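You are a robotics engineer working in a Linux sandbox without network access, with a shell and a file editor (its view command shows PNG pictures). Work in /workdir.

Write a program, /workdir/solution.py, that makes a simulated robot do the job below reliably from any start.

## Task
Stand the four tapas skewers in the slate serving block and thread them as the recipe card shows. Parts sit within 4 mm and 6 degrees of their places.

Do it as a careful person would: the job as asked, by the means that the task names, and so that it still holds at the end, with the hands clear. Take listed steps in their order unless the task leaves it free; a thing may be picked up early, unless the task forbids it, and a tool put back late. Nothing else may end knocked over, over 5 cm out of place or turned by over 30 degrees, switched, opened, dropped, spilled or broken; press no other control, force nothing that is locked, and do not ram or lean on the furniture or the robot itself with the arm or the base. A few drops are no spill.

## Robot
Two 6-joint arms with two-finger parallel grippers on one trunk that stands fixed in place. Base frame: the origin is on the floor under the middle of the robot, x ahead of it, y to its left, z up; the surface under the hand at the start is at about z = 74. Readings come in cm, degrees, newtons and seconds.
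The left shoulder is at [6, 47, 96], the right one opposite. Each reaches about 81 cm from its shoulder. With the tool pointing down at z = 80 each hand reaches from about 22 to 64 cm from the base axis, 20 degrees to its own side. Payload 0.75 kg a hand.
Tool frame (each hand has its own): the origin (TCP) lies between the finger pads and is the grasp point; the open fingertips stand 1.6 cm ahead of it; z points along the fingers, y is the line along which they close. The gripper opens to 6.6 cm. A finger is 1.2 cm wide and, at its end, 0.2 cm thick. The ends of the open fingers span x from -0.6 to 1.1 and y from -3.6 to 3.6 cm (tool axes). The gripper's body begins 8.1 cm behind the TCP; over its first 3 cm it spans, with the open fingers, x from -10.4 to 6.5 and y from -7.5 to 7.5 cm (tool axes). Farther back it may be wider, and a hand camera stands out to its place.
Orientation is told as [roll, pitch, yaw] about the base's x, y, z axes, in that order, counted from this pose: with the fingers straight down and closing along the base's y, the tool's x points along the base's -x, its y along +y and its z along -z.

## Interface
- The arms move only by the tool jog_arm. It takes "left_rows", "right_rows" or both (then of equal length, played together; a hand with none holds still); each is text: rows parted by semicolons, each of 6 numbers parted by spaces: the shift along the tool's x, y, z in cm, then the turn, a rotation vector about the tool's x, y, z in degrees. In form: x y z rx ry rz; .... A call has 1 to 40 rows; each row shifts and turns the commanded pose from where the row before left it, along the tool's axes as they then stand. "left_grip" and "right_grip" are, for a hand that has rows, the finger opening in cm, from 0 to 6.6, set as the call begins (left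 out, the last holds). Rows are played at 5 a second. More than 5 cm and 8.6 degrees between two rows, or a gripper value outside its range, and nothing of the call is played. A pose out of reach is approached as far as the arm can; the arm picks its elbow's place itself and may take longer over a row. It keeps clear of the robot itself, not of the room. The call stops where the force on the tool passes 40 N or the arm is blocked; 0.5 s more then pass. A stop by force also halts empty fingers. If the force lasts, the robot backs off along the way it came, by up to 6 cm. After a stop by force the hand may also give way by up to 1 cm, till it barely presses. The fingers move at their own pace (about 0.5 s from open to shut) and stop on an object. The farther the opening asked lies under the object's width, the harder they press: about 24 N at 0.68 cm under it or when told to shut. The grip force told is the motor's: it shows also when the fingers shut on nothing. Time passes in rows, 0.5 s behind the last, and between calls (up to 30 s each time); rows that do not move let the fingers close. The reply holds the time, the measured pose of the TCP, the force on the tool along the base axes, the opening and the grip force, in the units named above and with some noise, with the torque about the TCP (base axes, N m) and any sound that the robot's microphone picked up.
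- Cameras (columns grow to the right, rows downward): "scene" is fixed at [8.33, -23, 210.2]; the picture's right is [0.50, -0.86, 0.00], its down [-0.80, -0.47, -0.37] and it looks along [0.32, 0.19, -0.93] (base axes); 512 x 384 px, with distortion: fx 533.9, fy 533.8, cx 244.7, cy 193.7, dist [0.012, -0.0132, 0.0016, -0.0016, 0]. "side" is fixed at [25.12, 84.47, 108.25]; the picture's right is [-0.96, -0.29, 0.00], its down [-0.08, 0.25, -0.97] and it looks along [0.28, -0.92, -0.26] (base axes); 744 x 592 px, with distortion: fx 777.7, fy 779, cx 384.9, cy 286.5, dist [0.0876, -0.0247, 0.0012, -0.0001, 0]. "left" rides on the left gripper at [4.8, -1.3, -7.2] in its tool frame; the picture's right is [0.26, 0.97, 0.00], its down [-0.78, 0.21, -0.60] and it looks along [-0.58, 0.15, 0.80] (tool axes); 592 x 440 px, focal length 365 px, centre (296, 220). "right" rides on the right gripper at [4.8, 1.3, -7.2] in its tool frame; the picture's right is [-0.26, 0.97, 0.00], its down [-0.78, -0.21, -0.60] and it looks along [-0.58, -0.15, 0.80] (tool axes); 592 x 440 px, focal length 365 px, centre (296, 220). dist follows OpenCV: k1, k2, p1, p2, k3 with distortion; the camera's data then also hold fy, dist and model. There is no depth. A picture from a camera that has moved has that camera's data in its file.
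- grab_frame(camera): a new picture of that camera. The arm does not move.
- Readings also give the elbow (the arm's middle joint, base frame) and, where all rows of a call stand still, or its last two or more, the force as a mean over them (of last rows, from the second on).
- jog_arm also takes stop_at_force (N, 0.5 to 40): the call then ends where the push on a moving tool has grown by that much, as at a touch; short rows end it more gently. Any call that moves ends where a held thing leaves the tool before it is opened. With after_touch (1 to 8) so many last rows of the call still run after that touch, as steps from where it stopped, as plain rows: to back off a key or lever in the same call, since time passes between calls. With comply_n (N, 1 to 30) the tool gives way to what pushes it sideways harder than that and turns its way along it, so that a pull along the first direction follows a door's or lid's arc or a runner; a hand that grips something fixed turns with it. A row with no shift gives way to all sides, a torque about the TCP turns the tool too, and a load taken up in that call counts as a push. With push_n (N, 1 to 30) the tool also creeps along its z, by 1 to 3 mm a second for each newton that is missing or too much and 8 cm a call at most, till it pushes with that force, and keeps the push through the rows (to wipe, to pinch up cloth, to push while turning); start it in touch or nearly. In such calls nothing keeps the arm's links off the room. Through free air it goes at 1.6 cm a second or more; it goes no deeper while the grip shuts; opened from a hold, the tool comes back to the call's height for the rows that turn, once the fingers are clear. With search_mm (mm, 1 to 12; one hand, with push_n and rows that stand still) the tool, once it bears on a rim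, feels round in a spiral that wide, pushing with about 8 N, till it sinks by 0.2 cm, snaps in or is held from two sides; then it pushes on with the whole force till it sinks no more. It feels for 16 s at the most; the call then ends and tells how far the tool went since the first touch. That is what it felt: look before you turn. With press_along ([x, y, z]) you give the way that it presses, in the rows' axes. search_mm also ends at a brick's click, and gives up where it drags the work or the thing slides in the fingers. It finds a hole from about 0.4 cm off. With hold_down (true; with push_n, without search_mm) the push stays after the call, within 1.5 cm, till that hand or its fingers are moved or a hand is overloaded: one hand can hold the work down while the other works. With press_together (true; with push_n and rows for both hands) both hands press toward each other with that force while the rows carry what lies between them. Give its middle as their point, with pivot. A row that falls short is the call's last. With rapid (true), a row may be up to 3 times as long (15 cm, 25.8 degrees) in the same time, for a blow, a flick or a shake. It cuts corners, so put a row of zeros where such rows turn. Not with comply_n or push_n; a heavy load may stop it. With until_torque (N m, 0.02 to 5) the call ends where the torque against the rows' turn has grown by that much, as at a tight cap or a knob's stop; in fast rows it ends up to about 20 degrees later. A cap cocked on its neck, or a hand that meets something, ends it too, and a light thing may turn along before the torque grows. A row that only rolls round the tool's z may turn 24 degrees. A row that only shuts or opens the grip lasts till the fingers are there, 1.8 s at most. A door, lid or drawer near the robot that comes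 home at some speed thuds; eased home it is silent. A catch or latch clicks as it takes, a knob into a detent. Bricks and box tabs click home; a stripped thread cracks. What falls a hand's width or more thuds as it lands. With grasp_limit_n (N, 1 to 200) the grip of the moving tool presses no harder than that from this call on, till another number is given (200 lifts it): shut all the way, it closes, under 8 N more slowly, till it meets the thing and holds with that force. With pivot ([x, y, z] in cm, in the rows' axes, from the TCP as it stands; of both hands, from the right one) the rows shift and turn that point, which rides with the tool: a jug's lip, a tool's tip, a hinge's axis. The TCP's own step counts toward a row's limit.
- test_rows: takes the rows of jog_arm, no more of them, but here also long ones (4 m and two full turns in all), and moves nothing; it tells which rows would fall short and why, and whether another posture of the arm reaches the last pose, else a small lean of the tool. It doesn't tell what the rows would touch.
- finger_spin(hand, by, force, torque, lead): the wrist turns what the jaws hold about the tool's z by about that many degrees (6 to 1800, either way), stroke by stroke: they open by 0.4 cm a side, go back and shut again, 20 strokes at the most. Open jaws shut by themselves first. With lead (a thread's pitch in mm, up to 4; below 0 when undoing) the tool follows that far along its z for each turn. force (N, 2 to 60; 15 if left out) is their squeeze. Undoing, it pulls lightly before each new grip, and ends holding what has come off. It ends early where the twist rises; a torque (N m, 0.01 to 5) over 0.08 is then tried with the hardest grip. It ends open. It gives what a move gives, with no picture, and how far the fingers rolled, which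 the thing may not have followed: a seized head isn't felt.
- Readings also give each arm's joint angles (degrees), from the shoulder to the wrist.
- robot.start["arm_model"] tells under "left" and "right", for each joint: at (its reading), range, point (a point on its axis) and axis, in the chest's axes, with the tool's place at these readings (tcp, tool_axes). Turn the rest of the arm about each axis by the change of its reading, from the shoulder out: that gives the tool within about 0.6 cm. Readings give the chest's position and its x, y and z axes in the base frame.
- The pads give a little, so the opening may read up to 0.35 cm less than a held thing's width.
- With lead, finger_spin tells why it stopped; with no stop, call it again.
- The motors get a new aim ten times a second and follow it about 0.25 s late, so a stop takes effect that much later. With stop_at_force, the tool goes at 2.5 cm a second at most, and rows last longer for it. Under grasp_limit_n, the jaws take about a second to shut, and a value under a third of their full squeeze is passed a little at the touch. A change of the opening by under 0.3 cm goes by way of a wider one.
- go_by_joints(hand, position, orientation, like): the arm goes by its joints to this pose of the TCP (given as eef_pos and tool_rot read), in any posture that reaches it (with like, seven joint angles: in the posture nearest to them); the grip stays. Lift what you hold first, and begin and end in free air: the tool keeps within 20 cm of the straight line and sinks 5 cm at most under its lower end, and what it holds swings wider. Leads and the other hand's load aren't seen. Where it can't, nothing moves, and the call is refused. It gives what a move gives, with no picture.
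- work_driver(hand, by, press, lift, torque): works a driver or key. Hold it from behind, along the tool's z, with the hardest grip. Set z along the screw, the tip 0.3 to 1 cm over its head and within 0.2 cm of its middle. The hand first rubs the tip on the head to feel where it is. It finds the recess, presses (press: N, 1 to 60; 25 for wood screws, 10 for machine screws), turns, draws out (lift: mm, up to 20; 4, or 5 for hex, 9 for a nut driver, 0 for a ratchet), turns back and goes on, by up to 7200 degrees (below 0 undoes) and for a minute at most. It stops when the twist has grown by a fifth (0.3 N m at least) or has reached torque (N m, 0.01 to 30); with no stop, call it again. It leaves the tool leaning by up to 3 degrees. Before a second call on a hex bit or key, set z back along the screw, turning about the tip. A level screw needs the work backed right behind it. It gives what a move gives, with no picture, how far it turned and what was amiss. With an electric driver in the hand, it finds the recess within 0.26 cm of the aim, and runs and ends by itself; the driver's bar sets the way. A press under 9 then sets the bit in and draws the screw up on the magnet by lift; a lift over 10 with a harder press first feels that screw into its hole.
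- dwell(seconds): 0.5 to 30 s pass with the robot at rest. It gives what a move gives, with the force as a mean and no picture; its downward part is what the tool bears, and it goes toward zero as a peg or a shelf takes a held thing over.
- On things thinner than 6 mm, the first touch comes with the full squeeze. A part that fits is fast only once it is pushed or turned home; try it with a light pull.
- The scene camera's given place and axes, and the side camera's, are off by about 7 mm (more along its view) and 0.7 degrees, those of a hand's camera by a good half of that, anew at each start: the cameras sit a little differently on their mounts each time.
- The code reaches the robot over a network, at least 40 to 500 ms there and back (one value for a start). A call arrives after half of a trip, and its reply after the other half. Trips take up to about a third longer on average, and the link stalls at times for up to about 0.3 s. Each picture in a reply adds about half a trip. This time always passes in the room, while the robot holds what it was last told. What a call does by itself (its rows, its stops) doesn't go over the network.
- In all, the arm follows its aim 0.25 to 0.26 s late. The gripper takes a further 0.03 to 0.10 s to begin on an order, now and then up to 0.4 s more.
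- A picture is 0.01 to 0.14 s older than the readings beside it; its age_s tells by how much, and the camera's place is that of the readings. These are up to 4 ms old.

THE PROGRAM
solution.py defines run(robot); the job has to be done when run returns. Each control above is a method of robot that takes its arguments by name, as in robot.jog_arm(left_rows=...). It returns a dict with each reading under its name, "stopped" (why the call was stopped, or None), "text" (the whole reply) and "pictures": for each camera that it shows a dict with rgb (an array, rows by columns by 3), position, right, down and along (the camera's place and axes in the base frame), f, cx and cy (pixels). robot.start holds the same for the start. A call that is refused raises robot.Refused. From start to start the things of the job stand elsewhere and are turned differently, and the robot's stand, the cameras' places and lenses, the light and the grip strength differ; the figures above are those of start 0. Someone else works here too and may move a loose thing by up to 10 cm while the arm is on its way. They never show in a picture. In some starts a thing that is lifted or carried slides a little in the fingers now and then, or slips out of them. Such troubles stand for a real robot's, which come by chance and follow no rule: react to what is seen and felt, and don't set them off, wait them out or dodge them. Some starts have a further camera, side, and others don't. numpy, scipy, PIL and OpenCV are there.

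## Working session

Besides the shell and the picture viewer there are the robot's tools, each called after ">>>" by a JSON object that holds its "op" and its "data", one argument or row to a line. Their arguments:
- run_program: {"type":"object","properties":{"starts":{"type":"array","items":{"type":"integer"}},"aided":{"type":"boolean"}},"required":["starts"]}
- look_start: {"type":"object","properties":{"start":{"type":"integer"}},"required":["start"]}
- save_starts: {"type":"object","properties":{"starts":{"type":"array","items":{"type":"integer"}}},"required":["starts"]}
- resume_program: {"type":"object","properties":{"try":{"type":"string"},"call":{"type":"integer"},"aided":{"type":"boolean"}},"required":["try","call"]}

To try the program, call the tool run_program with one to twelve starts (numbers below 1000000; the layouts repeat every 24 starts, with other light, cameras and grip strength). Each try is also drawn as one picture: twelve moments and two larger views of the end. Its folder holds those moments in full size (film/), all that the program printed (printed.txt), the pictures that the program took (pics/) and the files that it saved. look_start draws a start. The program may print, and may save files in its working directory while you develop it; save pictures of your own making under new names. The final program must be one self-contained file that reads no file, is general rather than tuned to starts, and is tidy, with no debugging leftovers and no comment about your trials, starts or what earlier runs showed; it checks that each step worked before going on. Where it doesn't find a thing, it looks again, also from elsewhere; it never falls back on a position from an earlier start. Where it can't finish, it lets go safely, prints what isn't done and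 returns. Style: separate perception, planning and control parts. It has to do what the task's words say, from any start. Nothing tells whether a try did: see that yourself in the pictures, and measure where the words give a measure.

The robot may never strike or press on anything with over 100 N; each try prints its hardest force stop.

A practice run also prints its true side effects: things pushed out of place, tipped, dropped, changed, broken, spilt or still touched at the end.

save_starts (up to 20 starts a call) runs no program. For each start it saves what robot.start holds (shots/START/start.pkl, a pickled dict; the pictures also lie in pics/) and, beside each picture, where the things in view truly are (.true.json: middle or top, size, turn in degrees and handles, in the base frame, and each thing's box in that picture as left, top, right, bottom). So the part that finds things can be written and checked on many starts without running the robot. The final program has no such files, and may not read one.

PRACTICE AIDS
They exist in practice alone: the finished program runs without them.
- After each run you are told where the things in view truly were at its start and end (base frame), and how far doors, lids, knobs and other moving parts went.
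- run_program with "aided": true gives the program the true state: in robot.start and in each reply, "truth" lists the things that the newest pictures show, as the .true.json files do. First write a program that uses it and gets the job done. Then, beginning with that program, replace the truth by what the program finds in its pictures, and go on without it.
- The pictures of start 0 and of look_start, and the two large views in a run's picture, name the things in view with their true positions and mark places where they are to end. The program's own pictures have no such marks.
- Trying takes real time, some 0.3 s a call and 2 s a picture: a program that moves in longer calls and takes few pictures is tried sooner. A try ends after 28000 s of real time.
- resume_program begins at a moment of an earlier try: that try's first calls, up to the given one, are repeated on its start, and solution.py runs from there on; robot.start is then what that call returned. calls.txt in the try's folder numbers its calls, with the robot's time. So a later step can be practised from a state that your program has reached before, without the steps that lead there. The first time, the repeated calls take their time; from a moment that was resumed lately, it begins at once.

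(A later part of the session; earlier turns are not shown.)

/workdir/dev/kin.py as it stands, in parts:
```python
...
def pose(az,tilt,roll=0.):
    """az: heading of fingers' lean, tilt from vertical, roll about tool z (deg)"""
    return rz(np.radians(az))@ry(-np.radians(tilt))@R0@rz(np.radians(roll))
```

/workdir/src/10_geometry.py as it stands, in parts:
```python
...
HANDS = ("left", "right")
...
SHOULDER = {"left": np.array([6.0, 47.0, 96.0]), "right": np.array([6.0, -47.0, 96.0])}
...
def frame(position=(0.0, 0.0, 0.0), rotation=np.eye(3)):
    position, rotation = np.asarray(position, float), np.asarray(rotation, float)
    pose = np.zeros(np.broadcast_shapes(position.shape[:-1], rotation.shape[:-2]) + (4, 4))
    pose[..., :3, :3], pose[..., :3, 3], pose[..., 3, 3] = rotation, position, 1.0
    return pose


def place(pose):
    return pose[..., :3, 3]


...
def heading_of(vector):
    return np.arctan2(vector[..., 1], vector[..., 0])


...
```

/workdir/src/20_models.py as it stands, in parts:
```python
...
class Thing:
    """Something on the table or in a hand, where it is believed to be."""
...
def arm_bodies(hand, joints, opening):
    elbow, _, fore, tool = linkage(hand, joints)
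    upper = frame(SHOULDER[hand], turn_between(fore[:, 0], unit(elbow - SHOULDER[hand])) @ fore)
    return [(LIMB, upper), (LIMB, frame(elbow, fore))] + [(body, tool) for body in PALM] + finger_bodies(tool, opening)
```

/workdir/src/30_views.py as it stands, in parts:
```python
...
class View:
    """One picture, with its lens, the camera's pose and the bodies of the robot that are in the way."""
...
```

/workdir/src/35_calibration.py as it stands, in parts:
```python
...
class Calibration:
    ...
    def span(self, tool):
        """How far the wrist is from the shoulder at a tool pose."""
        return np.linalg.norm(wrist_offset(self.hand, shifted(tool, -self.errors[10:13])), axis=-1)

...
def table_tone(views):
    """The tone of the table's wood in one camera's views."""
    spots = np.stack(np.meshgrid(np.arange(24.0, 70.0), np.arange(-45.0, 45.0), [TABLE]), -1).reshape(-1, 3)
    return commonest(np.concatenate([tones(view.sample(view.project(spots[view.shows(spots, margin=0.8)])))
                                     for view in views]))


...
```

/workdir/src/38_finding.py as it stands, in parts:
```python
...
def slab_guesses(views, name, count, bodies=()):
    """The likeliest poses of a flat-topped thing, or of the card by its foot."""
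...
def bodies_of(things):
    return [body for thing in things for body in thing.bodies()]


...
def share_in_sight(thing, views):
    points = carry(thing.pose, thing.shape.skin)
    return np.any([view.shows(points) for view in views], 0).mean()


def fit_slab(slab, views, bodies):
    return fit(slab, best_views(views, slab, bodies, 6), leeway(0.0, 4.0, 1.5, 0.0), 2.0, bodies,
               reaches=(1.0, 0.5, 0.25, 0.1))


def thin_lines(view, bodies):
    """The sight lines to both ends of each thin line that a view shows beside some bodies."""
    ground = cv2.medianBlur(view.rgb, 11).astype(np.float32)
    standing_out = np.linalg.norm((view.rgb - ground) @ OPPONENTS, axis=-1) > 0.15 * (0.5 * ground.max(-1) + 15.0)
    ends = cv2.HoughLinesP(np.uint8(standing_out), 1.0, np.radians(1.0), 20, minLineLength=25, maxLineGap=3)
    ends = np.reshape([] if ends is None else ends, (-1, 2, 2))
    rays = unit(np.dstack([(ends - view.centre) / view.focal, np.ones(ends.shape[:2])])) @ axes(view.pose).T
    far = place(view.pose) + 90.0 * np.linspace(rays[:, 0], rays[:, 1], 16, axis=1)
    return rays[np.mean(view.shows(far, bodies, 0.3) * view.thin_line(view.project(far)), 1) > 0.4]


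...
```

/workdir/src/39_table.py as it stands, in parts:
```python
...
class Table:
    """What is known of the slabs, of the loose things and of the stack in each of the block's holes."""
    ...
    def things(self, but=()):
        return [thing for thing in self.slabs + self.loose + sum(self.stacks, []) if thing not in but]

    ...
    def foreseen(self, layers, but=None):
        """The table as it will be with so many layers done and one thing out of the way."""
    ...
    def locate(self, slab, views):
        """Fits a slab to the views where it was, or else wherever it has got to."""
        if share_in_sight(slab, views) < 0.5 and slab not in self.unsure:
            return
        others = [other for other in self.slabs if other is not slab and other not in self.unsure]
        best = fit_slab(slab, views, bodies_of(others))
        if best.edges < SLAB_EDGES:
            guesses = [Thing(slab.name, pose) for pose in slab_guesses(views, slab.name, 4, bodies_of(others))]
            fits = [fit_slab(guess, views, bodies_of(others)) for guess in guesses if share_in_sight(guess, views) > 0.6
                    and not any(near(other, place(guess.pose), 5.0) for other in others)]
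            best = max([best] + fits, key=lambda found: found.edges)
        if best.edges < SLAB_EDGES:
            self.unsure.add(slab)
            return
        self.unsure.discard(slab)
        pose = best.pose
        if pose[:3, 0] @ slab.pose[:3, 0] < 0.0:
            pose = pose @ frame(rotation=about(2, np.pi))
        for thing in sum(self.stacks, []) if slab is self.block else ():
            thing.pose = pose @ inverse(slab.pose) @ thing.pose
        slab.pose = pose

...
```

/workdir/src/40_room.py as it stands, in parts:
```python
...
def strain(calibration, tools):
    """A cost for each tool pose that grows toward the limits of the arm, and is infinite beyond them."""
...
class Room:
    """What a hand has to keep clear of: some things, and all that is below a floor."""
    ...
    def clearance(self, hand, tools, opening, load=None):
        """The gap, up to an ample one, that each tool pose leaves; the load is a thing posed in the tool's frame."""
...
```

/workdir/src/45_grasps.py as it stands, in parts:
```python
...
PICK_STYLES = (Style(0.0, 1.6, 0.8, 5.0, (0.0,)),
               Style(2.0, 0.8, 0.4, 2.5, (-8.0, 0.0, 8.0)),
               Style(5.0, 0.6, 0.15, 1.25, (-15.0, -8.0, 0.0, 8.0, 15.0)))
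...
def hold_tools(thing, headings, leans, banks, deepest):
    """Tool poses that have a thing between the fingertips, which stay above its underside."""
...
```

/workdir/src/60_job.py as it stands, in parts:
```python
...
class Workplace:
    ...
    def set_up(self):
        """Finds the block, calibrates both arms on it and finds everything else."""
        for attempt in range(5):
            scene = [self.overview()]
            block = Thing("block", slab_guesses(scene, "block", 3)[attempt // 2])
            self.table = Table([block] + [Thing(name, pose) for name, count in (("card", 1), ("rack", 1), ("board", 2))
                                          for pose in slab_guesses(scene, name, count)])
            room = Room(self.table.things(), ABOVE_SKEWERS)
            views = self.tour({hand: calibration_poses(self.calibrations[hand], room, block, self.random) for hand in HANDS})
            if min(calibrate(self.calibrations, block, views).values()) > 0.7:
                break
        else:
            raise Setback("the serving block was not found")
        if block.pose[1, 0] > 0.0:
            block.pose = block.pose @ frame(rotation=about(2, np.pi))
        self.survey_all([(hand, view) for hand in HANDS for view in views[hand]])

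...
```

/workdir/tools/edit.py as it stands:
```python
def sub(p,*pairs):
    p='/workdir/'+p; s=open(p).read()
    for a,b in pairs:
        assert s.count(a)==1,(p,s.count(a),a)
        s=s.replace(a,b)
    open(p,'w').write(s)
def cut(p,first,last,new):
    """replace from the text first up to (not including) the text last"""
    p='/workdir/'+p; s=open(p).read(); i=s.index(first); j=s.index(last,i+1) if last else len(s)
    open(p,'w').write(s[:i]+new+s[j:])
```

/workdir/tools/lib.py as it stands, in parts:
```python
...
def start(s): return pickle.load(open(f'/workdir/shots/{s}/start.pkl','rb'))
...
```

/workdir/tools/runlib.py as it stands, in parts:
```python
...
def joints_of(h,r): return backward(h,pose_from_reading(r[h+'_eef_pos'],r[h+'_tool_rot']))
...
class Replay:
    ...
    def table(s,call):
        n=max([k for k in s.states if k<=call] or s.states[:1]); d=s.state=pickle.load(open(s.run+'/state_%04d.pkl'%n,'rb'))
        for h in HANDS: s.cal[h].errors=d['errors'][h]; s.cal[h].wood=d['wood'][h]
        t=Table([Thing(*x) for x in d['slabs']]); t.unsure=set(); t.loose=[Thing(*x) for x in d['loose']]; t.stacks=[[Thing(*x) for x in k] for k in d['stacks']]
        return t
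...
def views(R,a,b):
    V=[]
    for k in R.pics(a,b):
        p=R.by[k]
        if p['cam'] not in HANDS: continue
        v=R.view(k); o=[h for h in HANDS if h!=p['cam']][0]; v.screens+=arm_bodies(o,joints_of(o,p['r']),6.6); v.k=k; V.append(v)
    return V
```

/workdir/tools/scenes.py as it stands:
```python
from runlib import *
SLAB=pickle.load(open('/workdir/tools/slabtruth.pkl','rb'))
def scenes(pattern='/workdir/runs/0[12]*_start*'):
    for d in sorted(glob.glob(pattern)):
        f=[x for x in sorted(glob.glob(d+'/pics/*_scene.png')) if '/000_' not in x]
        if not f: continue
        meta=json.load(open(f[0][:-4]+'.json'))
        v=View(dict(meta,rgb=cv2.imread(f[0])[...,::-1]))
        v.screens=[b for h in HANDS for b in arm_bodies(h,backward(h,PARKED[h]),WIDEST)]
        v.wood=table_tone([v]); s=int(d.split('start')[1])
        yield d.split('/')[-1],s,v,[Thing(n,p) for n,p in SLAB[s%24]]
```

View /workdir/view/a.png

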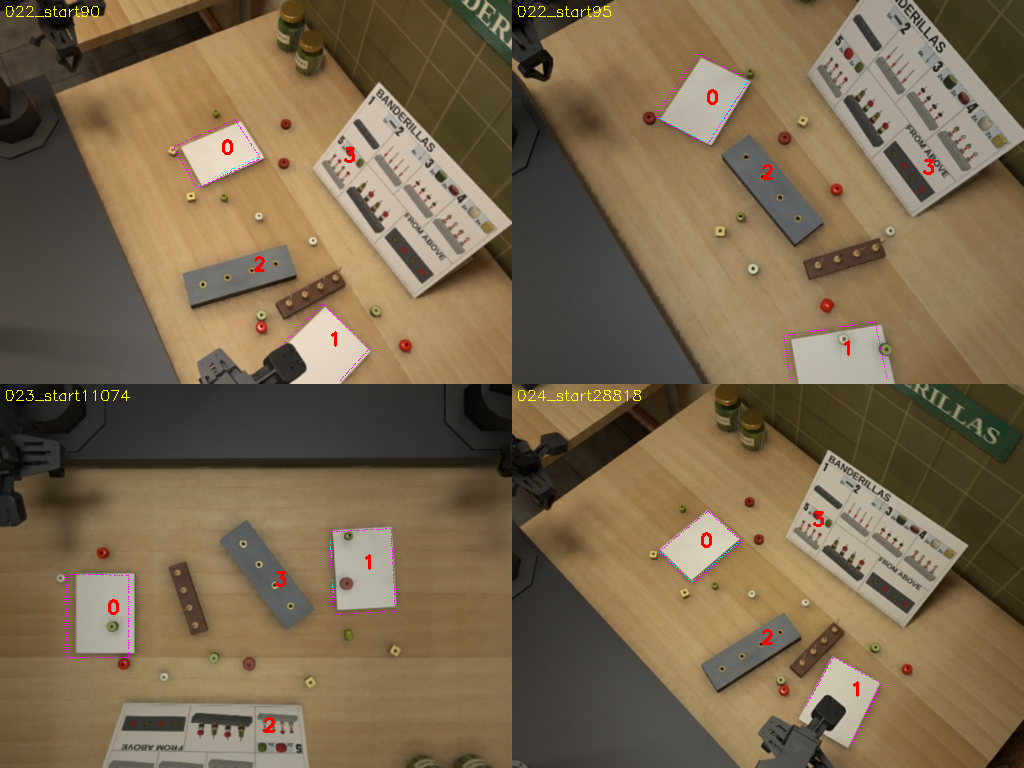

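```bash
cd /workdir; cat > tools/_e.py <<'EOF'
from edit import *
sub('src/38_finding.py',
('''def thin_lines(view, bodies):''','''def find_card(views):
    """The card, at that one of its likely places where its whole outline and its colour fit best."""
    fits = [fit_slab(Thing("card", pose), views, ()) for pose in slab_guesses(views, "card", 6)]
    return Thing("card", max(fits, key=lambda found: found.edges * found.colour).pose)


def thin_lines(view, bodies):'''))
EOF
python3 tools/_e.py; cat > tools/_a.py <<'EOF'
from scenes import *
import sys
part=int(sys.argv[1]); seen=set()
for k,(name,s,v,T) in enumerate(scenes()):
    if s in seen: continue
    seen.add(s)
    if len(seen)%2!=part: continue
    t=[x for x in T if x.name=='card'][0]; t0=time.time()
    G=slab_guesses([v],'card',6); F=[fit_slab(Thing('card',p),[v],()) for p in G]
    m=np.array([f.edges*f.colour for f in F]); b=m.argmax(); err=lambda p:(np.linalg.norm(place(p)-place(t.pose)),np.degrees(heading_of(p[:3,0])-heading_of(t.pose[:3,0])))
    far=[mm for mm,f in zip(m,F) if err(f.pose)[0]>6]
    print(s,b,'%.2f %.2f guess %.1f %.1f fit %.1f %.1f  %.1fs'%(m[b],m[b]-max(far,default=0),*err(G[b]),*err(F[b].pose),time.time()-t0),flush=True)
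EOF
(./py tools/_a.py 0 > view/a0.txt 2>&1 &) ; ./py tools/_a.py 1 > view/a1.txt 2>&1; sleep 5; cat view/a0.txt view/a1.txt | sort -k4 -n | head -8; echo; cat view/a0.txt view/a1.txt | sort -k9 -n | tail -5; cat view/a0.txt view/a1.txt | awk '{g+=$6;f+=$9;n++} END{print g/n,f/n,n}'
```

```text
31 0 0.56 0.23 guess 1.1 0.0 fit 1.8 0.8  0.5s
37 0 0.69 0.25 guess 0.4 -0.8 fit 1.0 -1.3  0.4s
6 0 0.82 0.25 guess 2.0 1.8 fit 1.7 1.7  0.4s
20 0 0.72 0.27 guess 0.7 1.0 fit 1.2 0.7  0.4s
80 0 0.50 0.27 guess 1.1 -1.3 fit 2.7 -0.4  0.5s
21 0 0.66 0.28 guess 2.1 -0.1 fit 1.6 -0.4  0.4s
73 0 0.82 0.28 guess 2.7 -0.2 fit 2.4 0.6  0.4s
24016 0 0.59 0.29 guess 1.6 0.7 fit 1.5 -0.3  0.4s

80 0 0.50 0.27 guess 1.1 -1.3 fit 2.7 -0.4  0.5s
15 0 0.59 0.32 guess 2.9 -0.4 fit 2.8 0.2  0.5s
85 0 0.61 0.32 guess 2.6 -0.8 fit 2.8 0.1  0.5s
86 0 0.84 0.44 guess 3.3 -0.6 fit 2.8 -0.3  0.4s
74 0 0.86 0.35 guess 3.1 -2.2 fit 2.9 -1.6  0.4s
1.66795 1.47179 78
```

```bash
cd /workdir; cat > tools/_a.py <<'EOF'
from scenes import *
for d in sorted(glob.glob('/workdir/shots/*/start.pkl')):
    s=int(d.split('/')[-2]); st=start(s); v=View(st['pictures']['scene']); v.screens=[b for h in HANDS for b in arm_bodies(h,joints_of(h,st),6.6)]; v.wood=table_tone([v])
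    t=[Thing(n,p) for n,p in SLAB[s%24] if n=='card'][0]; c=find_card([v]); g=slab_guesses([v],'card',1)[0]
    print('%d:%.1f/%.1f'%(s,np.linalg.norm(place(c.pose)-place(t.pose)),np.linalg.norm(place(g)-place(t.pose))),end='  ',flush=True)
EOF
./py tools/_a.py; cat > tools/_b.py <<'EOF'
from scenes import *
import sys
for run in ['025_start31219']+[d.split('/')[-1] for d in sorted(glob.glob('/workdir/runs/02[12]_start*'))]:
    R=Replay(run); s=int(run.split('start')[1]); t=R.table(0); V=views(R,0,R.states[0])
    true=[Thing(n,p) for n,p in SLAB[s%24] if n=='card'][0]
    others=[x for x in t.slabs if x.name!='card']; t0=time.time()
    G=[Thing('card',p) for p in slab_guesses(V,'card',4,bodies_of(others))]
    out=[]
    for g in G:
        f=fit_slab(g,V,bodies_of(others)); out.append('%s sh%.2f e%.2f c%.2f d%.1f'%('*' if np.linalg.norm(place(g.pose)-place(true.pose))<6 else ' ',share_in_sight(g,V),f.edges,f.colour,np.linalg.norm(place(f.pose)-place(true.pose))))
    print(run[4:],len(V),' |'.join(out),'%.0fs'%(time.time()-t0),flush=True)
EOF
./py tools/_b.py
```

```text
0:1.3/1.4  1:1.7/2.0  10:1.6/2.1  11:1.0/1.6  12:0.7/0.9  13:0.7/0.2  14:0.5/1.0  15:2.8/2.9  16:2.7/3.2  17:0.6/0.6  18:3.1/3.6  19:1.8/3.6  2:2.1/2.2  20:1.2/0.7  21:1.6/2.3  22:1.8/2.1  23:2.1/3.0  3:2.4/1.8  31219:1.1/2.2  34:1.2/0.7  4:1.7/2.0  5:1.7/1.3  500:0.3/0.2  501:0.6/0.5  502:2.0/2.5  503:1.2/1.5  504:1.8/2.3  505:1.3/1.3  506:3.4/3.6  507:2.3/0.8  508:2.0/2.4  509:2.0/2.5  510:0.9/1.1  511:0.8/1.1  512:2.2/1.7  513:1.2/2.0  514:1.6/2.1  515:2.2/1.9  516:0.3/1.4  517:1.2/1.7  518:1.0/1.8  58:2.5/3.2  6:1.7/2.0  7:1.8/3.0  8:2.8/2.1  9:0.9/2.6  start31219 33 * sh0.56 e0.86 c0.85 d0.2 |  sh0.51 e0.66 c0.76 d7.3 |  sh0.57 e0.54 c0.59 d10.5 |  sh0.49 e0.52 c0.62 d17.7 2s
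start72 33 * sh0.68 e0.85 c0.87 d0.0 |  sh0.77 e0.54 c0.57 d9.1 |  sh0.54 e0.64 c0.62 d10.5 |  sh0.79 e0.30 c0.26 d19.8 2s
start73 33 * sh0.87 e0.78 c0.86 d0.5 |  sh1.00 e0.49 c0.55 d10.9 |  sh0.74 e0.55 c0.63 d10.1 |  sh0.94 e0.26 c0.44 d20.6 2s
start74 34 * sh0.68 e0.81 c0.89 d0.7 |  sh0.72 e0.51 c0.64 d9.9 |  sh0.61 e0.59 c0.60 d10.9 |  sh0.55 e0.45 c0.45 d18.3 2s
start75 35 * sh0.53 e0.78 c0.79 d0.0 |  sh0.45 e0.45 c0.49 d9.4 |  sh0.53 e0.53 c0.54 d10.5 |  sh0.49 e0.27 c0.38 d19.9 1s
start76 34 * sh0.66 e0.89 c0.75 d0.0 |  sh0.66 e0.47 c0.48 d10.0 |  sh0.68 e0.61 c0.50 d10.5 |  sh0.62 e0.28 c0.42 d19.7 2s
start77 32 * sh0.48 e0.82 c0.82 d0.0 |  sh0.51 e0.54 c0.52 d10.8 |  sh0.54 e0.56 c0.58 d10.1 |  sh0.58 e0.35 c0.41 d19.8 2s
start78 34 * sh0.45 e0.83 c0.77 d0.0 |  sh0.43 e0.67 c0.74 d9.6 |  sh0.52 e0.46 c0.58 d9.7 |  sh0.49 e0.48 c0.58 d19.9 2s
start79 33 * sh0.68 e0.90 c0.87 d0.0 |  sh0.59 e0.53 c0.57 d9.0 |  sh0.60 e0.46 c0.47 d10.1 |  sh0.59 e0.43 c0.41 d19.4 2s
start80 33 * sh0.40 e0.89 c0.84 d0.0 |  sh0.52 e0.57 c0.58 d10.5 |  sh0.47 e0.57 c0.69 d9.7 |  sh0.41 e0.36 c0.38 d19.4 1s
start81 33 * sh0.68 e0.89 c0.72 d0.0 |  sh0.75 e0.46 c0.51 d10.1 |  sh0.68 e0.51 c0.59 d8.5 |  sh0.83 e0.35 c0.41 d21.0 2s
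start82 34 * sh0.70 e0.82 c0.87 d0.0 |  sh0.64 e0.45 c0.43 d11.4 |  sh0.57 e0.55 c0.66 d10.0 |  sh0.79 e0.40 c0.40 d20.6 2s
start83 33 * sh0.48 e0.84 c0.72 d0.1 |  sh0.47 e0.45 c0.48 d9.3 |  sh0.53 e0.40 c0.45 d10.4 |  sh0.46 e0.35 c0.40 d19.5 2s
start84 32 * sh0.68 e0.74 c0.87 d0.0 |  sh0.60 e0.59 c0.64 d8.8 |  sh0.80 e0.42 c0.51 d10.1 |  sh0.53 e0.39 c0.53 d19.8 2s
start85 32 * sh0.43 e0.90 c0.89 d0.1 |  sh0.53 e0.56 c0.60 d7.8 |  sh0.47 e0.62 c0.63 d10.6 |  sh0.51 e0.42 c0.54 d19.7 1s
start86 33 * sh0.56 e0.87 c0.81 d0.5 |  sh0.50 e0.61 c0.65 d9.1 |  sh0.50 e0.42 c0.46 d9.2 |  sh0.45 e0.52 c0.51 d19.2 1s
start87 33 * sh0.77 e0.78 c0.74 d0.0 |  sh0.80 e0.46 c0.53 d9.3 |  sh0.75 e0.49 c0.62 d10.1 |  sh0.79 e0.32 c0.49 d19.8 2s
start88 33 * sh0.64 e0.89 c0.75 d0.2 |  sh0.55 e0.53 c0.55 d10.3 |  sh0.56 e0.58 c0.52 d10.2 |  sh0.53 e0.30 c0.27 d18.1 2s
start89 33 * sh0.50 e0.86 c0.79 d0.0 |  sh0.63 e0.35 c0.45 d9.6 |  sh0.53 e0.39 c0.46 d10.7 |  sh0.42 e0.36 c0.54 d19.9 2s
start90 32 * sh0.64 e0.91 c0.90 d0.0 |  sh0.53 e0.62 c0.71 d9.7 |  sh0.74 e0.67 c0.64 d10.9 |  sh0.58 e0.37 c0.46 d19.0 1s
start91 33 * sh0.47 e0.71 c0.67 d0.0 |  sh0.52 e0.59 c0.58 d9.1 |  sh0.52 e0.42 c0.41 d10.9 |  sh0.44 e0.49 c0.50 d19.1 2s
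start92 32 * sh0.61 e0.77 c0.88 d0.2 |  sh0.62 e0.49 c0.49 d8.7 |  sh0.54 e0.56 c0.73 d10.7 |  sh0.60 e0.30 c0.33 d20.8 2s
start93 33 * sh0.53 e0.90 c0.83 d0.0 |  sh0.54 e0.38 c0.51 d9.0 |  sh0.52 e0.31 c0.44 d10.5 |  sh0.53 e0.32 c0.42 d20.5 1s
start94 35 * sh0.48 e0.90 c0.85 d0.1 |  sh0.54 e0.51 c0.52 d10.5 |  sh0.50 e0.48 c0.52 d8.4 |  sh0.34 e0.48 c0.51 d19.0 2s
start95 31 * sh0.55 e0.79 c0.65 d0.1 |  sh0.57 e0.55 c0.55 d10.0 |  sh0.64 e0.56 c0.51 d10.8 |  sh0.60 e0.43 c0.47 d19.1 1s
```

```bash
cd /workdir; cat > tools/_e.py <<'EOF'
from edit import *
sub('src/39_table.py',
('''            fits = [fit_slab(guess, views, bodies_of(others)) for guess in guesses if share_in_sight(guess, views) > 0.6
                    and''','''            least = 0.3 if slab is self.card else 0.6
            fits = [fit_slab(guess, views, bodies_of(others)) for guess in guesses if share_in_sight(guess, views) > least
                    and'''))
sub('src/60_job.py',
('''            self.table = Table([block] + [Thing(name, pose) for name, count in (("card", 1), ("rack", 1), ("board", 2))
                                          for pose in slab_guesses(scene, name, count)])''',
'''            self.table = Table([block, find_card(scene)] + [Thing(name, pose) for name, count in (("rack", 1), ("board", 2))
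                                                            for pose in slab_guesses(scene, name, count)])'''))
EOF
python3 tools/_e.py; cat src/45_grasps.py src/47_plan.py
```

```text
# =============================================================================
# Planning: grasps, and moves of one thing from where it is to where it belongs
# =============================================================================

BACK_OFF, RELEASE = 7.0, 0.9
PAD_MIDDLE, FINGERTIP = 0.3, 1.66
TIGHTEST = 0.05
ANY_TURN, QUARTER_TURNS = np.radians(np.arange(0.0, 360.0, 10.0)), np.radians(np.arange(0.0, 360.0, 90.0))

# A place for a thing: its pose there, the turns about its own axis that will do, how far above the pose
# the straight way in begins and the thing may be let go, what is around, and the block's hole if it is one.
Berth = namedtuple("Berth", "pose turns entry highest_release room hole")
# How to pick: how much wider than the thing the fingers open, how far past its middle they reach,
# the step between the poses that are tried and how far the hand banks, both in degrees.
Style = namedtuple("Style", "cost spare depth step banks")
PICK_STYLES = (Style(0.0, 1.6, 0.8, 5.0, (0.0,)),
               Style(2.0, 0.8, 0.4, 2.5, (-8.0, 0.0, 8.0)),
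               Style(5.0, 0.6, 0.15, 1.25, (-15.0, -8.0, 0.0, 8.0, 15.0)))
Pick = namedtuple("Pick", "cost tool grip opening")
Placing = namedtuple("Placing", "cost pose drop")
Move = namedtuple("Move", "cost thing hand pick berth way")


def backed(tools, distance):
    return tools @ frame(np.multiply.outer(distance, -UP))


def crowding(gaps):
    return np.where(gaps > TIGHTEST, 2.0 * excess(1.3 - gaps, 1.0), np.inf)


def hold_tools(thing, headings, leans, banks, deepest):
    """Tool poses that have a thing between the fingertips, which stay above its underside."""
    half = thing.shape.parts[0].corners.max(0)
    beneath = min(half[0], half[2]) - 0.25 - 0.5 * np.abs(np.sin(leans)) - (half[0] + 0.4) * np.abs(np.sin(banks))
    ahead = np.minimum(np.maximum(beneath / np.cos(leans), 0.35), deepest)
    grasp = np.stack([np.full(len(leans), PAD_MIDDLE), np.zeros(len(leans)), FINGERTIP - ahead], -1)
    tools = frame(place(thing.pose), leaning(headings, leans, banks)) @ frame(-grasp)
    return shifted(tools, np.multiply.outer(np.maximum(ahead * np.cos(leans) - beneath, 0.0), UP))


def picks_in_style(calibration, room, thing, style):
    """The best way to pick a thing up for each way that it can sit in the hand."""
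    lying = is_lying(thing)
    square, askew = np.radians(np.arange(0.0, 360.0, 2 * style.step)), [0.0]
    if thing.name == "manchego" or lying:
        square = own_heading(thing) + QUARTER_TURNS
        askew = np.radians(np.arange(-30.0, 30.1, 1.5 * style.step))
    square, askew, leans, banks = (grid.ravel() for grid in np.meshgrid(
        square, askew, np.radians(np.arange(-55.0, 55.1, style.step)), np.radians(style.banks)))
    tools = hold_tools(thing, square + askew, leans, banks, style.depth)
    grips = inverse(hold_tools(thing, square, leans, 0.0 * banks, style.depth)) @ thing.pose
    half = thing.shape.parts[0].corners.max(0)
    openings = style.spare + 2 * (half.max() if lying else half[0]) + 2.0 * np.abs(np.sin(askew))
    if thing.name == "manchego":
        openings += 2.0 * np.abs(np.sin(banks))
    cost = (style.cost + strain(calibration, tools) + (leans / 0.7) ** 2 + (askew / 0.2) ** 2 + (banks / 0.2) ** 2
            + 0.2 * strain(calibration, backed(tools, BACK_OFF)) + 0.2 * strain(calibration, shifted(tools, 2.0 * UP)))
    for failed in thing.failed_picks:
        cost += 3.0 * (np.sum(axes(tools) * axes(failed), (1, 2)) > 1.0 + 2.0 * np.cos(np.radians(25)))
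    if thing.name == "skewer":
        cost[np.abs(grips[:, 1, 2]) > 0.3] = np.inf
    worst = np.zeros(len(cost))
    for distance in (0.0, 1.0, 2.5, 4.5, BACK_OFF):
        left = np.isfinite(cost + worst)
        if left.any():
            worst[left] = np.maximum(worst[left], crowding(room.clearance(
                calibration.hand, backed(tools[left], distance), openings[left])))
    cost, best = cost + worst, {}
    for index in np.argsort(cost)[:np.isfinite(cost).sum()]:
        best.setdefault(tuple(np.round(grips[index, :3, 2] * 15.0) + 0.0), index)
    return [Pick(cost[index], tools[index], grips[index], openings[index]) for index in best.values()]


def picks(calibration, room, thing):
    """Ways to pick a thing up; the more cramped styles are tried where the others give no good way."""
    found = []
    for style in PICK_STYLES:
        if not any(pick.cost < style.cost + 3.0 for pick in found):
            found += picks_in_style(calibration, room, thing, style)
    return found


def following(tool, before, after):
    """A tool pose, planned for a thing as it seemed to lie before, for where it has been seen since."""
    swing = about(2, off_square(own_heading(after) - own_heading(before)))
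    return frame(place(after.pose), swing) @ frame(-place(before.pose)) @ tool


def placings(calibration, name, grips, berth):
    """The best way to bring a thing into a berth, or None, for each way that it sits in the hand."""
    hand, poses = calibration.hand, berth.pose @ frame(rotation=about(2, berth.turns))
    if name != "skewer":
        poses = np.concatenate([poses, poses @ frame(rotation=about(0, np.pi))])
    owner, poses = np.repeat(np.arange(len(grips)), len(poses)), np.tile(poses, (len(grips), 1, 1))
    tools = poses @ inverse(np.array(grips))[owner]
    sensible = (tools[:, 2, 2] < -np.cos(np.radians(68))) & (np.abs(tools[:, 2, 1]) < 0.35)
    owner, poses, tools = owner[sensible], poses[sensible], tools[sensible]
    width = 2 * SHAPES[name].parts[0].corners[:, 0].max()
    worst, cost, drops = np.zeros(len(tools)), np.full(len(tools), np.inf), np.zeros(len(tools))
    for height in np.append(np.linspace(berth.entry, 0.4, int(berth.entry / 1.2) + 2), 0.0):
        here = np.where(np.isfinite(worst), strain(calibration, shifted(tools, height * UP)), np.inf)
        left = np.isfinite(here)
        if left.any():
            here[left] += crowding(np.minimum(*(berth.room.clearance(hand, shifted(tools[left], height * UP), opening)
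                                                for opening in (width, width + RELEASE))))
        worst = np.maximum(worst, here)
        if height <= berth.highest_release:
            better = worst + 1.2 * height + 1.5 * (height > 0.0) < cost
            cost[better], drops[better] = (worst + 1.2 * height + 1.5 * (height > 0.0))[better], height
    cost += (np.arccos(np.minimum(-tools[:, 2, 2], 1.0)) / 0.7) ** 2
    best = [None] * len(grips)
    for index in np.argsort(cost)[:np.isfinite(cost).sum()]:
        best[owner[index]] = best[owner[index]] or Placing(cost[index], poses[index], drops[index])
    return best


def cost_of(option):
    return option.cost


def cheapest(options):
    return min((option for option in options if option is not None), key=cost_of, default=None)


def pick_options(calibrations, things, thing):
    """By hand, the ways to pick up one of some things."""
    room = Room(things)
    return {hand: picks(calibrations[hand], room, thing) for hand in HANDS if within_reach(hand, thing.pose)}


def within_reach(hand, pose):
    return np.linalg.norm((place(pose) - SHOULDER[hand])[:2]) < LONGEST_SPAN + HAND_LENGTH


def direct_move(calibrations, thing, options, berth):
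    """The best move of a thing straight into a berth, by one of its picks; None if there is none."""
    moves = []
    for hand, choices in options.items():
        if choices and within_reach(hand, berth.pose):
            ways = placings(calibrations[hand], thing.name, [pick.grip for pick in choices], berth)
            moves += [Move(pick.cost + way.cost, thing, hand, pick, berth, way)
                      for pick, way in zip(choices, ways) if way]
    return cheapest(moves)


# =============================================================================
# Planning: which move comes next
# =============================================================================

DETOUR, HOPELESS = 6.0, 80.0
# How far above a hole or a skewer's tip the last, careful part of the way begins.
ENTRY = 1.5
CROOKED = {"skewer": np.radians(2.2), "manchego": np.radians(3.5)}


def hole_berth(table, hole, but=None):
    """The berth for what belongs in a hole next."""
    stack, wanted = table.stacks[hole], table.next_on(hole)
    room = Room(table.things(but=[but] + stack[1:]))
    if not stack:
        return Berth(wanted.pose, ANY_TURN, ENTRY - PEG_END - COLLAR_TOP, 0.0, room, hole)
    to_tip = TABLE + COLLAR_IN_BLOCK + SKEWER_TIP - place(wanted.pose)[2]
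    return Berth(wanted.pose, QUARTER_TURNS if wanted.name == "manchego" else ANY_TURN,
                 to_tip + wanted.shape.half[2] + ENTRY, to_tip - 0.8, room, hole)


def free_spots(table, thing):
    """Spots on the table or on a board that have room around them, and how much."""
    spots = GRID[::4, ::4].reshape(-1, 3)
    spots = spots[(spots[:, 0] > 25.0) & (spots[:, 0] < 62.0) & (np.abs(spots[:, 1]) < 46.0)]
    spots = spots + np.multiply.outer(support(spots, table.slabs), UP)
    others = table.things(but=[thing])
    spots = spots[~covered(spots, others, ("block", "rack", "card"), 4.0)
                  & (covered(spots, others, ("board",), 2.5) == covered(spots, others, ("board",), -2.0))]
    skin = np.concatenate([carry(other.pose, other.shape.skin) for other in others if other.name != "board"])
    space = KDTree(skin[:, :2]).query(spots[:, :2])[0]
    return spots[space > 3.5], space[space > 3.5]


def resting_berths(table, thing, spot):
    """Berths at a spot: upright if the thing can stand, and lying in various directions if it cannot or lies."""
    room, half = Room(table.things(but=[thing])), thing.shape.parts[0].corners.max(0)
    berths = [] if thing.name == "skewer" else [Berth(frame(spot + half[2] * UP), ANY_TURN, 3.0, 0.4, room, None)]
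    if thing.name == "skewer" or tilt_of(thing.pose) > np.radians(65):
        for heading in np.radians(np.arange(0.0, 360.0, 45.0)):
            pose = frame(spot + half[0] * UP, about(2, heading) @ about(1, np.pi / 2))
            beads = carry(pose, thing.shape.beads[:, :3])
            if room.tree.query(beads)[0].min() > 2.5 and np.all(support(beads, table.slabs) == spot[2]):
                berths.append(Berth(pose, QUARTER_TURNS if thing.name == "manchego" else ANY_TURN, 3.0, 0.4, room, None))
    return berths


def laying_down(calibration, table, load, tool):
    """A tool pose near another that has a load just above a free spot, however it sits in the hand; or None."""
    spots, space = free_spots(table, load)
    spots = spots[np.argsort(np.linalg.norm(spots - place(tool), axis=1) - 3.0 * np.minimum(space, 9.0))[:60:4]]
    headings, leans = np.meshgrid(ANY_TURN[::2], np.radians(np.arange(-50.0, 51.0, 10.0)))
    tools = frame(rotation=leaning(headings.ravel(), leans.ravel(), 0.0))
    lowest = carry(tools, np.concatenate([carry(load.pose, load.shape.corners), FINGER]))[..., 2].min(1)
    heights = np.tile((tools @ load.pose)[:, 2, 3] - lowest, len(spots))
    tools = shifted(tools, spots[:, None] + np.multiply.outer(0.5 - lowest, UP)).reshape(-1, 4, 4)
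    cost = heights + strain(calibration, tools) + strain(calibration, shifted(tools, 3.0 * UP))
    best = np.argsort(cost)[:min(300, np.isfinite(cost).sum())]
    if len(best):
        best = best[Room(table.things()).clearance(calibration.hand, tools[best], 4.0) > 1.0]
    return tools[best[0]] if len(best) else None


def righting(part, block):
    """The motion that sets a skewer upright in its hole, or a cube square with the block."""
    if part.name == "skewer":
        pivot, rotation = along_axis(part, PEG_MIDDLE), turn_between(part.pose[:3, 2], UP)
    else:
        pivot, rotation = place(part.pose), about(2, off_square(heading_of(block.pose[:3, 0]) - own_heading(part)))
    return frame(pivot, rotation) @ frame(-pivot)


def is_crooked(part, block):
    return part.name in CROOKED and np.linalg.norm(turn_vector(axes(righting(part, block)))) > CROOKED[part.name]


def handle_of(part):
    """What to take hold of to set a part right: a skewer's bare point, or else the part itself."""
    return Thing("point", part.pose @ frame((SKEWER_TIP - POINT_LENGTH) * UP)) if part.name == "skewer" else copy.copy(part)


def layer_of(thing):
    return next(number for number, names in enumerate(RECIPE) if thing.name in names)


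def onward_cost(calibrations, table, thing, pose, holes):
    """What it will cost to take a thing, put down so, to one of some holes when its turn has come."""
    later, staged = table.foreseen(layer_of(thing), but=thing), Thing(thing.name, pose)
    options = pick_options(calibrations, later.things() + [staged], staged)
    moves = [direct_move(calibrations, staged, options, hole_berth(later, hole)) for hole in holes]
    return np.mean([move.cost if move else HOPELESS for move in moves]) if moves else 0.0


def holes_for(table, thing):
    layer = layer_of(thing)
    return [hole for hole, stack in enumerate(table.stacks) if len(stack) <= layer and RECIPE[layer][hole] == thing.name]


def staging_move(calibrations, table, thing, options, holes):
    """The best move of a thing to a free spot from which it gets to some holes; None if there is none."""
    spots, space = free_spots(table, thing)
    stretch = {hand: np.linalg.norm((spots - SHOULDER[hand])[:, :2], axis=1) for hand in HANDS}
    pairs = itertools.product([hand for hand in options if options[hand]], HANDS) if len(spots) else ()
    awkward = {(giver, taker): sum(excess(np.abs(stretch[hand] - 45.0) - 7.0, 7.0) for hand in {giver, taker})
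               + excess(9.0 - space, 3.0) + 2.0 * covered(spots, table.slabs, ("block",), 12.0) for giver, taker in pairs}
    best = None
    for _ in range(5):
        for (giver, _), drawback in awkward.items():
            spot = spots[drawback.argmin()]
            drawback[np.linalg.norm(spots - spot, axis=1) < 7.0] += 100.0
            for berth in resting_berths(table, thing, spot):
                move = direct_move(calibrations, thing, {giver: options[giver]}, berth)
                if move and (best is None or move.cost + DETOUR < best.cost):
                    onward = onward_cost(calibrations, table, thing, move.way.pose, holes)
                    best = cheapest([best, move._replace(cost=move.cost + DETOUR + onward)])
        if best and best.cost < HOPELESS / 3:
            break
    return best


def rescuing_move(calibrations, table):
    """A move that puts aside a piece which the skewers would fence in."""
    for piece in table.loose:
        if piece.name in PIECES and near(piece, place(table.block.pose), 30.0):
            fenced = table.foreseen(layer_of(piece) + 1, but=piece).things() + [piece]
            later = cheapest(sum(pick_options(calibrations, fenced, piece).values(), []))
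            if later is None or later.cost > 8.0:
                options = pick_options(calibrations, table.things(), piece)
                now = cheapest(sum(options.values(), []))
                if now and (later is None or now.cost < later.cost - 4.0):
                    return staging_move(calibrations, table, piece, options, holes_for(table, piece))
    return None


def clearing_move(calibrations, table, thing):
    """A move that puts aside a piece which lies in the way of a thing."""
    for other in table.loose:
        if other.name in PIECES and other is not thing and near(other, place(thing.pose), 6.0):
            if any(pick_options(calibrations, table.things(but=[other]), thing).values()):
                return staging_move(calibrations, table, other, pick_options(calibrations, table.things(), other),
                                    holes_for(table, other))
    return None


def shared_cost(moves, things, holes):
    """The least that it costs to share out things among holes."""
    return min(sum(min(moves[pair].cost, 20.0) if moves.get(pair) else 20.0 for pair in zip(order, holes))
               for order in itertools.permutations(things + [None] * (len(holes) - len(things)), len(holes)))


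def next_move(calibrations, table, holding=None):
    """The move to make next, or None; holding gives the pick that a hand has already made, by hand.

    The hole that is farthest from the hand that serves it comes first, since full holes bar the way.
    """
    wanted = {hole: table.next_on(hole).name for hole in table.open_holes()}
    rescue = rescuing_move(calibrations, table) if "skewer" in wanted.values() and not holding else None
    if rescue:
        return rescue
    options = {table.held: holding} if holding else {thing: pick_options(calibrations, table.things(), thing)
                                                     for thing in table.loose if thing.name in wanted.values()}
    moves = {(thing, hole): direct_move(calibrations, thing, options[thing], hole_berth(table, hole, thing))
             for thing in options for hole in wanted if wanted[hole] == thing.name}
    direct = {hole: min((move for (_, to), move in moves.items() if move and to == hole), default=None,
                        key=lambda move: move.cost + shared_cost(moves, [other for other in options if other is not move.thing],
                                                                 [other for other in wanted if other != hole]))
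              for hole in wanted}

    def remoteness(hole):
        hands = [direct[hole].hand] if direct[hole] else HANDS
        return min(np.linalg.norm(place(table.next_on(hole).pose) - SHOULDER[hand]) for hand in hands)

    holes = sorted(wanted, key=remoteness, reverse=True)
    for hole in holes:
        move = cheapest(moves.get((thing, hole)) for thing in options if thing.put_aside)
        if move and move.cost < 3 * DETOUR:
            return move
    for hole in holes:
        move = direct[hole]
        if move is None or move.cost > 2 * DETOUR:
            move = cheapest([move] + [staging_move(calibrations, table, thing, options[thing], [hole])
                                      for thing in options if thing.name == wanted[hole]])
        if move and move.cost < HOPELESS:
            return move
    if holding:
        return staging_move(calibrations, table, table.held, holding, holes_for(table, table.held))
    return cheapest(clearing_move(calibrations, table, thing) for thing in options)
```

```bash
cd /workdir; cat runs/024_start33620/printed.txt | tail -20; cat src/50_arm.py; sed -n '/def fetch/,/def track/p' src/60_job.py
```

```text
Setback: the chorizo has moved.
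Hole 1: NOT DONE, it lacks the manchego, it lacks the olive.
Hole 2: NOT DONE, it lacks the onion, it lacks the tomato.
Hole 3: NOT DONE, it lacks the chorizo, it lacks the manchego, it lacks the olive.
Hole 4: NOT DONE, it lacks the onion, it lacks the tomato.


# =============================================================================
# Control: one arm
# =============================================================================

GRIP_FORCE = 20.0


class Setback(Exception):
    """A step did not go as planned; the things have to be looked at again."""


class Rethink(Exception):
    """A thing lies or sits otherwise than a move was planned for; the move has to be planned anew."""


class Arm:
    """Moves an arm to true tool poses, leading each joint by what it sags and what its friction holds back."""

    SAG = np.radians([0.0, 1.5, 0.75, 0.0, 0.1, 0.0])
    FRICTION = np.radians([0.2, 0.2, 0.5, 0.15, 0.3, 0.22])
    LOADED_FRICTION = np.radians([0.0, 0.85, 0.05, 0.0, 0.0, 0.0])
    SLACK, CREEPING_SLACK = np.radians(0.04), np.radians([0.03, 0.1, 0.08, 0.08, 0.08, 0.08])

    def __init__(self, robot, hand):
        self.robot, self.hand = robot, hand
        self.read(robot.start)
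        mount = inverse(forward(hand, self.joints)) @ camera_pose(robot.start["pictures"][hand])
        self.calibration = Calibration(hand, mount, View(robot.start["pictures"][hand]))
        self.load, self.way_out, self.parked = None, None, False
        self.sense = np.zeros(6)
        self.surplus = np.zeros((2, 6))
        self.command = self.joints - self.lag(self.joints, self.sense)

    def read(self, reply):
        self.joints = backward(self.hand, pose_from_reading(reply[self.hand + "_eef_pos"], reply[self.hand + "_tool_rot"]))
        self.opening = min(reply[self.hand + "_grip_width"], WIDEST)

    def call(self, control, **arguments):
        try:
            reply = control(**arguments)
        except self.robot.Refused as refusal:
            raise Setback(f"the {self.hand} arm refused a move: {refusal}") from refusal
        self.read(reply)
        self.parked = False
        if reply["stopped"]:
            self.command = self.joints - self.lag(self.joints, self.sense)
            raise Setback(f"the {self.hand} arm was stopped: {reply['stopped']}")

    @property
    def tool(self):
        return self.calibration.tool(self.joints)

    def lag(self, joints, sense):
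        """By how much joints rest beyond their commands, after moving in a sense from -1 to 1."""
        load = gravity_load(self.hand, joints)
        learnt = 0.5 * ((1 - sense) * self.surplus[0] + (1 + sense) * self.surplus[1])
        return self.SAG * load - (self.FRICTION + self.LOADED_FRICTION * np.abs(load)) * sense + learnt

    def jump(self, tool):
        """Goes to a pose in free air by the robot's own way, which also ties the command to a known pose."""
        joints = self.calibration.joints_for(tool)
        asked = forward(self.hand, joints)
        self.sense = np.sign(joints - self.joints)
        self.call(self.robot.go_by_joints, hand=self.hand, position=place(asked).tolist(),
                  orientation=reading_angles(asked).tolist())
        self.command = joints

    def rows_to(self, commands):
        """The rows of jog_arm that lead through joint commands, none of them too long."""
        rows = []
        for command in commands:
            distance, angle = gap(forward(self.hand, self.command), forward(self.hand, command))
            count = int(max(distance / 4.6, angle / np.radians(7.8))) + 1
            poses = forward(self.hand, np.linspace(self.command, command, count + 1))
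            steps = twist_of(inverse(poses[:-1]) @ poses[1:])
            rows += [[*step[3:], *np.degrees(step[:3])] for step in steps]
            self.command = command
        return rows

    def play(self, rows, **options):
        for first in range(0, len(rows), 40):
            text = "; ".join(" ".join(f"{value:.5f}" for value in row) for row in rows[first:first + 40])
            self.call(self.robot.jog_arm, **{self.hand + "_rows": text}, **options)

    def follow(self, path, rest=2, free=True, slack=SLACK, **options):
        """Passes through joint readings, one a row. In free air, what is left over at the end is learnt."""
        commands, before = [], self.joints
        for joints in path:
            self.sense = np.clip(self.sense + (joints - before) / slack, -1.0, 1.0)
            commands.append(joints - self.lag(joints, self.sense))
            before = joints
        self.play(self.rows_to(commands) + [[0.0] * 6] * rest, **options)
        distance, angle = gap(forward(self.hand, self.joints), forward(self.hand, path[-1]))
        if distance > 3.5 or angle > np.radians(7.0):
            self.command = self.joints - self.lag(self.joints, self.sense)
            raise Setback(f"the {self.hand} arm fell short of its way")
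        if free:
            share = np.array([1 - self.sense, 1 + self.sense]) / (1 + self.sense**2)
            self.surplus = np.clip(self.surplus + share * (self.joints - path[-1]), -0.015, 0.015)

    def travel(self, path, **options):
        """Follows a finely spaced route at travelling speed, starting and ending gently."""
        count = len(path)
        rows = int(count / 3.0) + 3
        progress = np.cumsum(np.minimum(np.minimum(np.arange(1, rows + 1), np.arange(rows, 0, -1)), 3.0))
        self.follow(path[np.maximum(np.round(progress / progress[-1] * count).astype(int) - 1, 0)], **options)

    def glide(self, tool, step=1.0, **options):
        self.follow(straight(self.calibration, self.tool, tool, step), **options)

    def locate(self, point, joints=None):
        """Where a point of the tool is, or would be at other joint readings."""
        return carry(self.calibration.tool(self.joints if joints is None else joints), point[None])[0]

    def creep(self, joints, free=True):
        """Goes a short way, with the joints that need not move resting in the middle of their friction."""
        rows = 1 + int(gap(self.tool, self.calibration.tool(joints))[0] / 0.5)
        self.sense = np.zeros(6)
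        self.follow(np.linspace(self.joints, joints, rows + 1)[1:], free=free, slack=self.CREEPING_SLACK)

    def sink(self, point, height, free=True):
        """Takes a point of the tool to a height by the shoulder alone, whose arc is steep and does not waver."""
        self.creep(sinking(self.calibration, self.joints, point, height), free)

    def aim(self, point, target):
        """Sets the other joints so that sinking will take a point of the tool to a target, keeping above it."""
        for _ in range(8):
            if np.linalg.norm(self.locate(point, sinking(self.calibration, self.joints, point, target[2])) - target) < 0.05:
                return
            joints = creeping(self.calibration, self.joints, point, target)
            joints[1] = min(self.joints[1], sinking(self.calibration, joints, point, target[2] + 0.45)[1])
            self.creep(joints)

    def fingers_at(self, opening):
        return {self.hand + "_grip": float(np.clip(opening, 0.0, WIDEST))}

    def wait(self, rows, **options):
        self.play([[0.0] * 6] * rows, **options)

    def grip(self, opening=0.0):
        self.wait(7, grasp_limit_n=GRIP_FORCE, **self.fingers_at(opening))

    def release(self, width):
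        self.load = None
        self.wait(4, **self.fingers_at(width + RELEASE + 0.1))

    def holds_load(self):
        return self.load is not None and abs(self.opening - pressed_width(self.load)) < 0.5

    def carrying(self, pose, height=0.0):
        """The tool pose that has the load at a height above a pose."""
        return shifted(pose @ inverse(self.load.pose), height * UP)

    def look(self):
        picture = self.robot.grab_frame(camera=self.hand)["pictures"][self.hand]
        return self.calibration.view(picture, self.joints, self.opening)
    def fetch(self):
        """Goes to the thing, closes in on it by sight, grips it and lifts it."""
        workplace, arm, thing, pick = self.workplace, self.arm, self.thing, self.pick
        hover, planned = backed(pick.tool, BACK_OFF), copy.copy(thing)
        views = workplace.come_looking(arm, hover, skin_points(thing), Room(self.table.things()), 1, pick.opening)
        views.append(workplace.look(arm))
        self.recognise(views, planned)
        arm.way_out = hover
        for distance in (3.0, 0.3):
            arm.glide(backed(following(pick.tool, planned, thing), distance), 0.8, free=distance > 1.0)
            views.append(workplace.look(arm))
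            self.track(views)
        arm.glide(following(pick.tool, planned, thing), 0.3, free=False)
        arm.grip()
        arm.load = Thing(thing.name, inverse(arm.tool) @ thing.pose)
        self.table.take(thing)
        if not arm.holds_load():
            raise Setback(f"the fingers did not get hold of the {thing.name}")
        arm.way_out = shifted(arm.tool, 3.5 * UP)
        arm.glide(arm.way_out, 0.7)
        self.check_grip()

    def recognise(self, views, planned):
        """Makes sure that the thing is there, and lies as the pick was planned for."""
        thing = self.thing
        found = self.table.follow(thing, views, self.table.around(thing))
        if found.merit < LIKELY:
            raise Setback(f"the {thing.name} is not where it was")
        thing.pose = found.thing.pose
        if (gap(thing.pose, planned.pose)[0] > 1.0 or abs(tilt_of(thing.pose) - tilt_of(planned.pose)) > np.radians(14)
                or is_lying(thing) != is_lying(planned)
                or is_lying(thing) and abs(thing.pose[:3, 2] @ planned.pose[:3, 2]) < np.cos(np.radians(20))):
            raise Rethink

    def track(self, views):
```

```bash
cd /workdir; sed -n '/^def leaning/,/^def /p;/^def wrist_offset/,/^def backward/p;/^SHOULDER/,/^def /p' src/10_geometry.py; cat > tools/_a.py <<'EOF'
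from runlib import *
R=Replay('025_start33620'); print(R.states)
t=R.table(0); print([(x.name,place(x.pose)) for x in t.loose]); print(t.block.pose)
later=t.foreseen(1)
piece=Thing('chorizo',frame((63.6,2.4,74.65)))
room=Room(later.things()+[piece])
for h in HANDS:
    print(h,np.linalg.norm((place(piece.pose)-SHOULDER[h])[:2]))
    for style in PICK_STYLES:
        sq,le,ba=(g.ravel() for g in np.meshgrid(np.radians(np.arange(0,360,2*style.step)),np.radians(np.arange(-70,70.1,style.step)),np.radians(style.banks)))
        tools=hold_tools(piece,sq,le,ba,style.depth); span=R.cal[h].span(tools); st=strain(R.cal[h],tools); ok=np.isfinite(st)
        print(' ',style,'reach',ok.sum(),'min span %.1f'%span.min(),'leans',np.degrees(np.abs(le[ok])).min() if ok.any() else None)
        if ok.any():
            cl=room.clearance(h,tools[ok],3.0+style.spare); b=cl.argmax(); print('    best clearance %.2f'%cl.max(),np.degrees([sq[ok][b],le[ok][b],ba[ok][b]]),span[ok][b])
EOF
./py tools/_a.py
```

```text
SHOULDER = {"left": np.array([6.0, 47.0, 96.0]), "right": np.array([6.0, -47.0, 96.0])}
UPPER_ARM = np.array([5.955, 0.0, 30.0])
FOREARM = 30.0
HAND_LENGTH = 19.974
LINK_TO_TOOL = np.array([[0.0, 0.0, 1.0], [0.0, 1.0, 0.0], [-1.0, 0.0, 0.0]])


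def unit(v):
def leaning(heading, lean, bank):
    """Tool axes with the fingers leaning from straight down toward a heading, and banked to one side."""
    return about(2, heading) @ about(0, bank) @ about(1, -lean) @ TOOL_DOWN


def pose_from_reading(position, angles):
def wrist_offset(hand, pose):
    return place(pose) - HAND_LENGTH * pose[..., :3, 2] - SHOULDER[hand]


def backward(hand, pose):
[73, 107, 137, 172, 201, 233, 274, 293, 326, 394, 429, 515, 546, 580, 617, 647, 678, 721, 727, 733, 739]
[('skewer', array([ 44.88, -25.1 ,  77.82])), ('skewer', array([ 49.08, -25.43,  77.85])), ('skewer', array([ 36.48, -24.49,  77.82])), ('skewer', array([ 40.68, -24.8 ,  77.83])), ('olive', array([63.81, 19.17, 76.4 ])), ('chorizo', array([65.15, 10.57, 74.65])), ('manchego', array([40.81, 11.97, 75.04])), ('manchego', array([55.58, 31.35, 75.02])), ('olive', array([65.41, -9.3 , 75.2 ])), ('chorizo', array([46.32, 21.06, 75.86])), ('onion', array([ 39.52, -35.58,  74.96])), ('gherkin', array([ 63.35, -30.43,  74.93])), ('gherkin', array([ 40.59, -10.26,  74.93])), ('tomato', array([ 48.73, -34.04,  76.42])), ('onion', array([ 55.59, -19.51,  74.97])), ('tomato', array([ 48.46, -52.2 ,  75.21]))]
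[[-0.97  0.23 -0.   47.52]
 [-0.23 -0.97 -0.    0.43]
 [-0.    0.    1.   74.  ]
 [ 0.    0.    0.    1.  ]]
left 72.84861014460056
  Style(cost=0.0, spare=1.6, depth=0.8, step=5.0, banks=(0.0,)) reach 21 min span 54.6 leans 45.0
    best clearance -0.42 [310.  50.   0.] 57.62843339204156
  Style(cost=2.0, spare=0.8, depth=0.4, step=2.5, banks=(-8.0, 0.0, 8.0)) reach 273 min span 54.5 leans 42.5
    best clearance -0.32 [305.  45.   8.] 58.34077422221281
  Style(cost=5.0, spare=0.6, depth=0.15, step=1.25, banks=(-15.0, -8.0, 0.0, 8.0, 15.0)) reach 2212 min span 54.3 leans 38.75
    best clearance -0.27 [305.    43.75   8.  ] 58.47348889197093
right 75.88227724574428
  Style(cost=0.0, spare=1.6, depth=0.8, step=5.0, banks=(0.0,)) reach 0 min span 57.5 leans None
  Style(cost=2.0, spare=0.8, depth=0.4, step=2.5, banks=(-8.0, 0.0, 8.0)) reach 0 min span 57.4 leans None
  Style(cost=5.0, spare=0.6, depth=0.15, step=1.25, banks=(-15.0, -8.0, 0.0, 8.0, 15.0)) reach 0 min span 57.1 leans None
```

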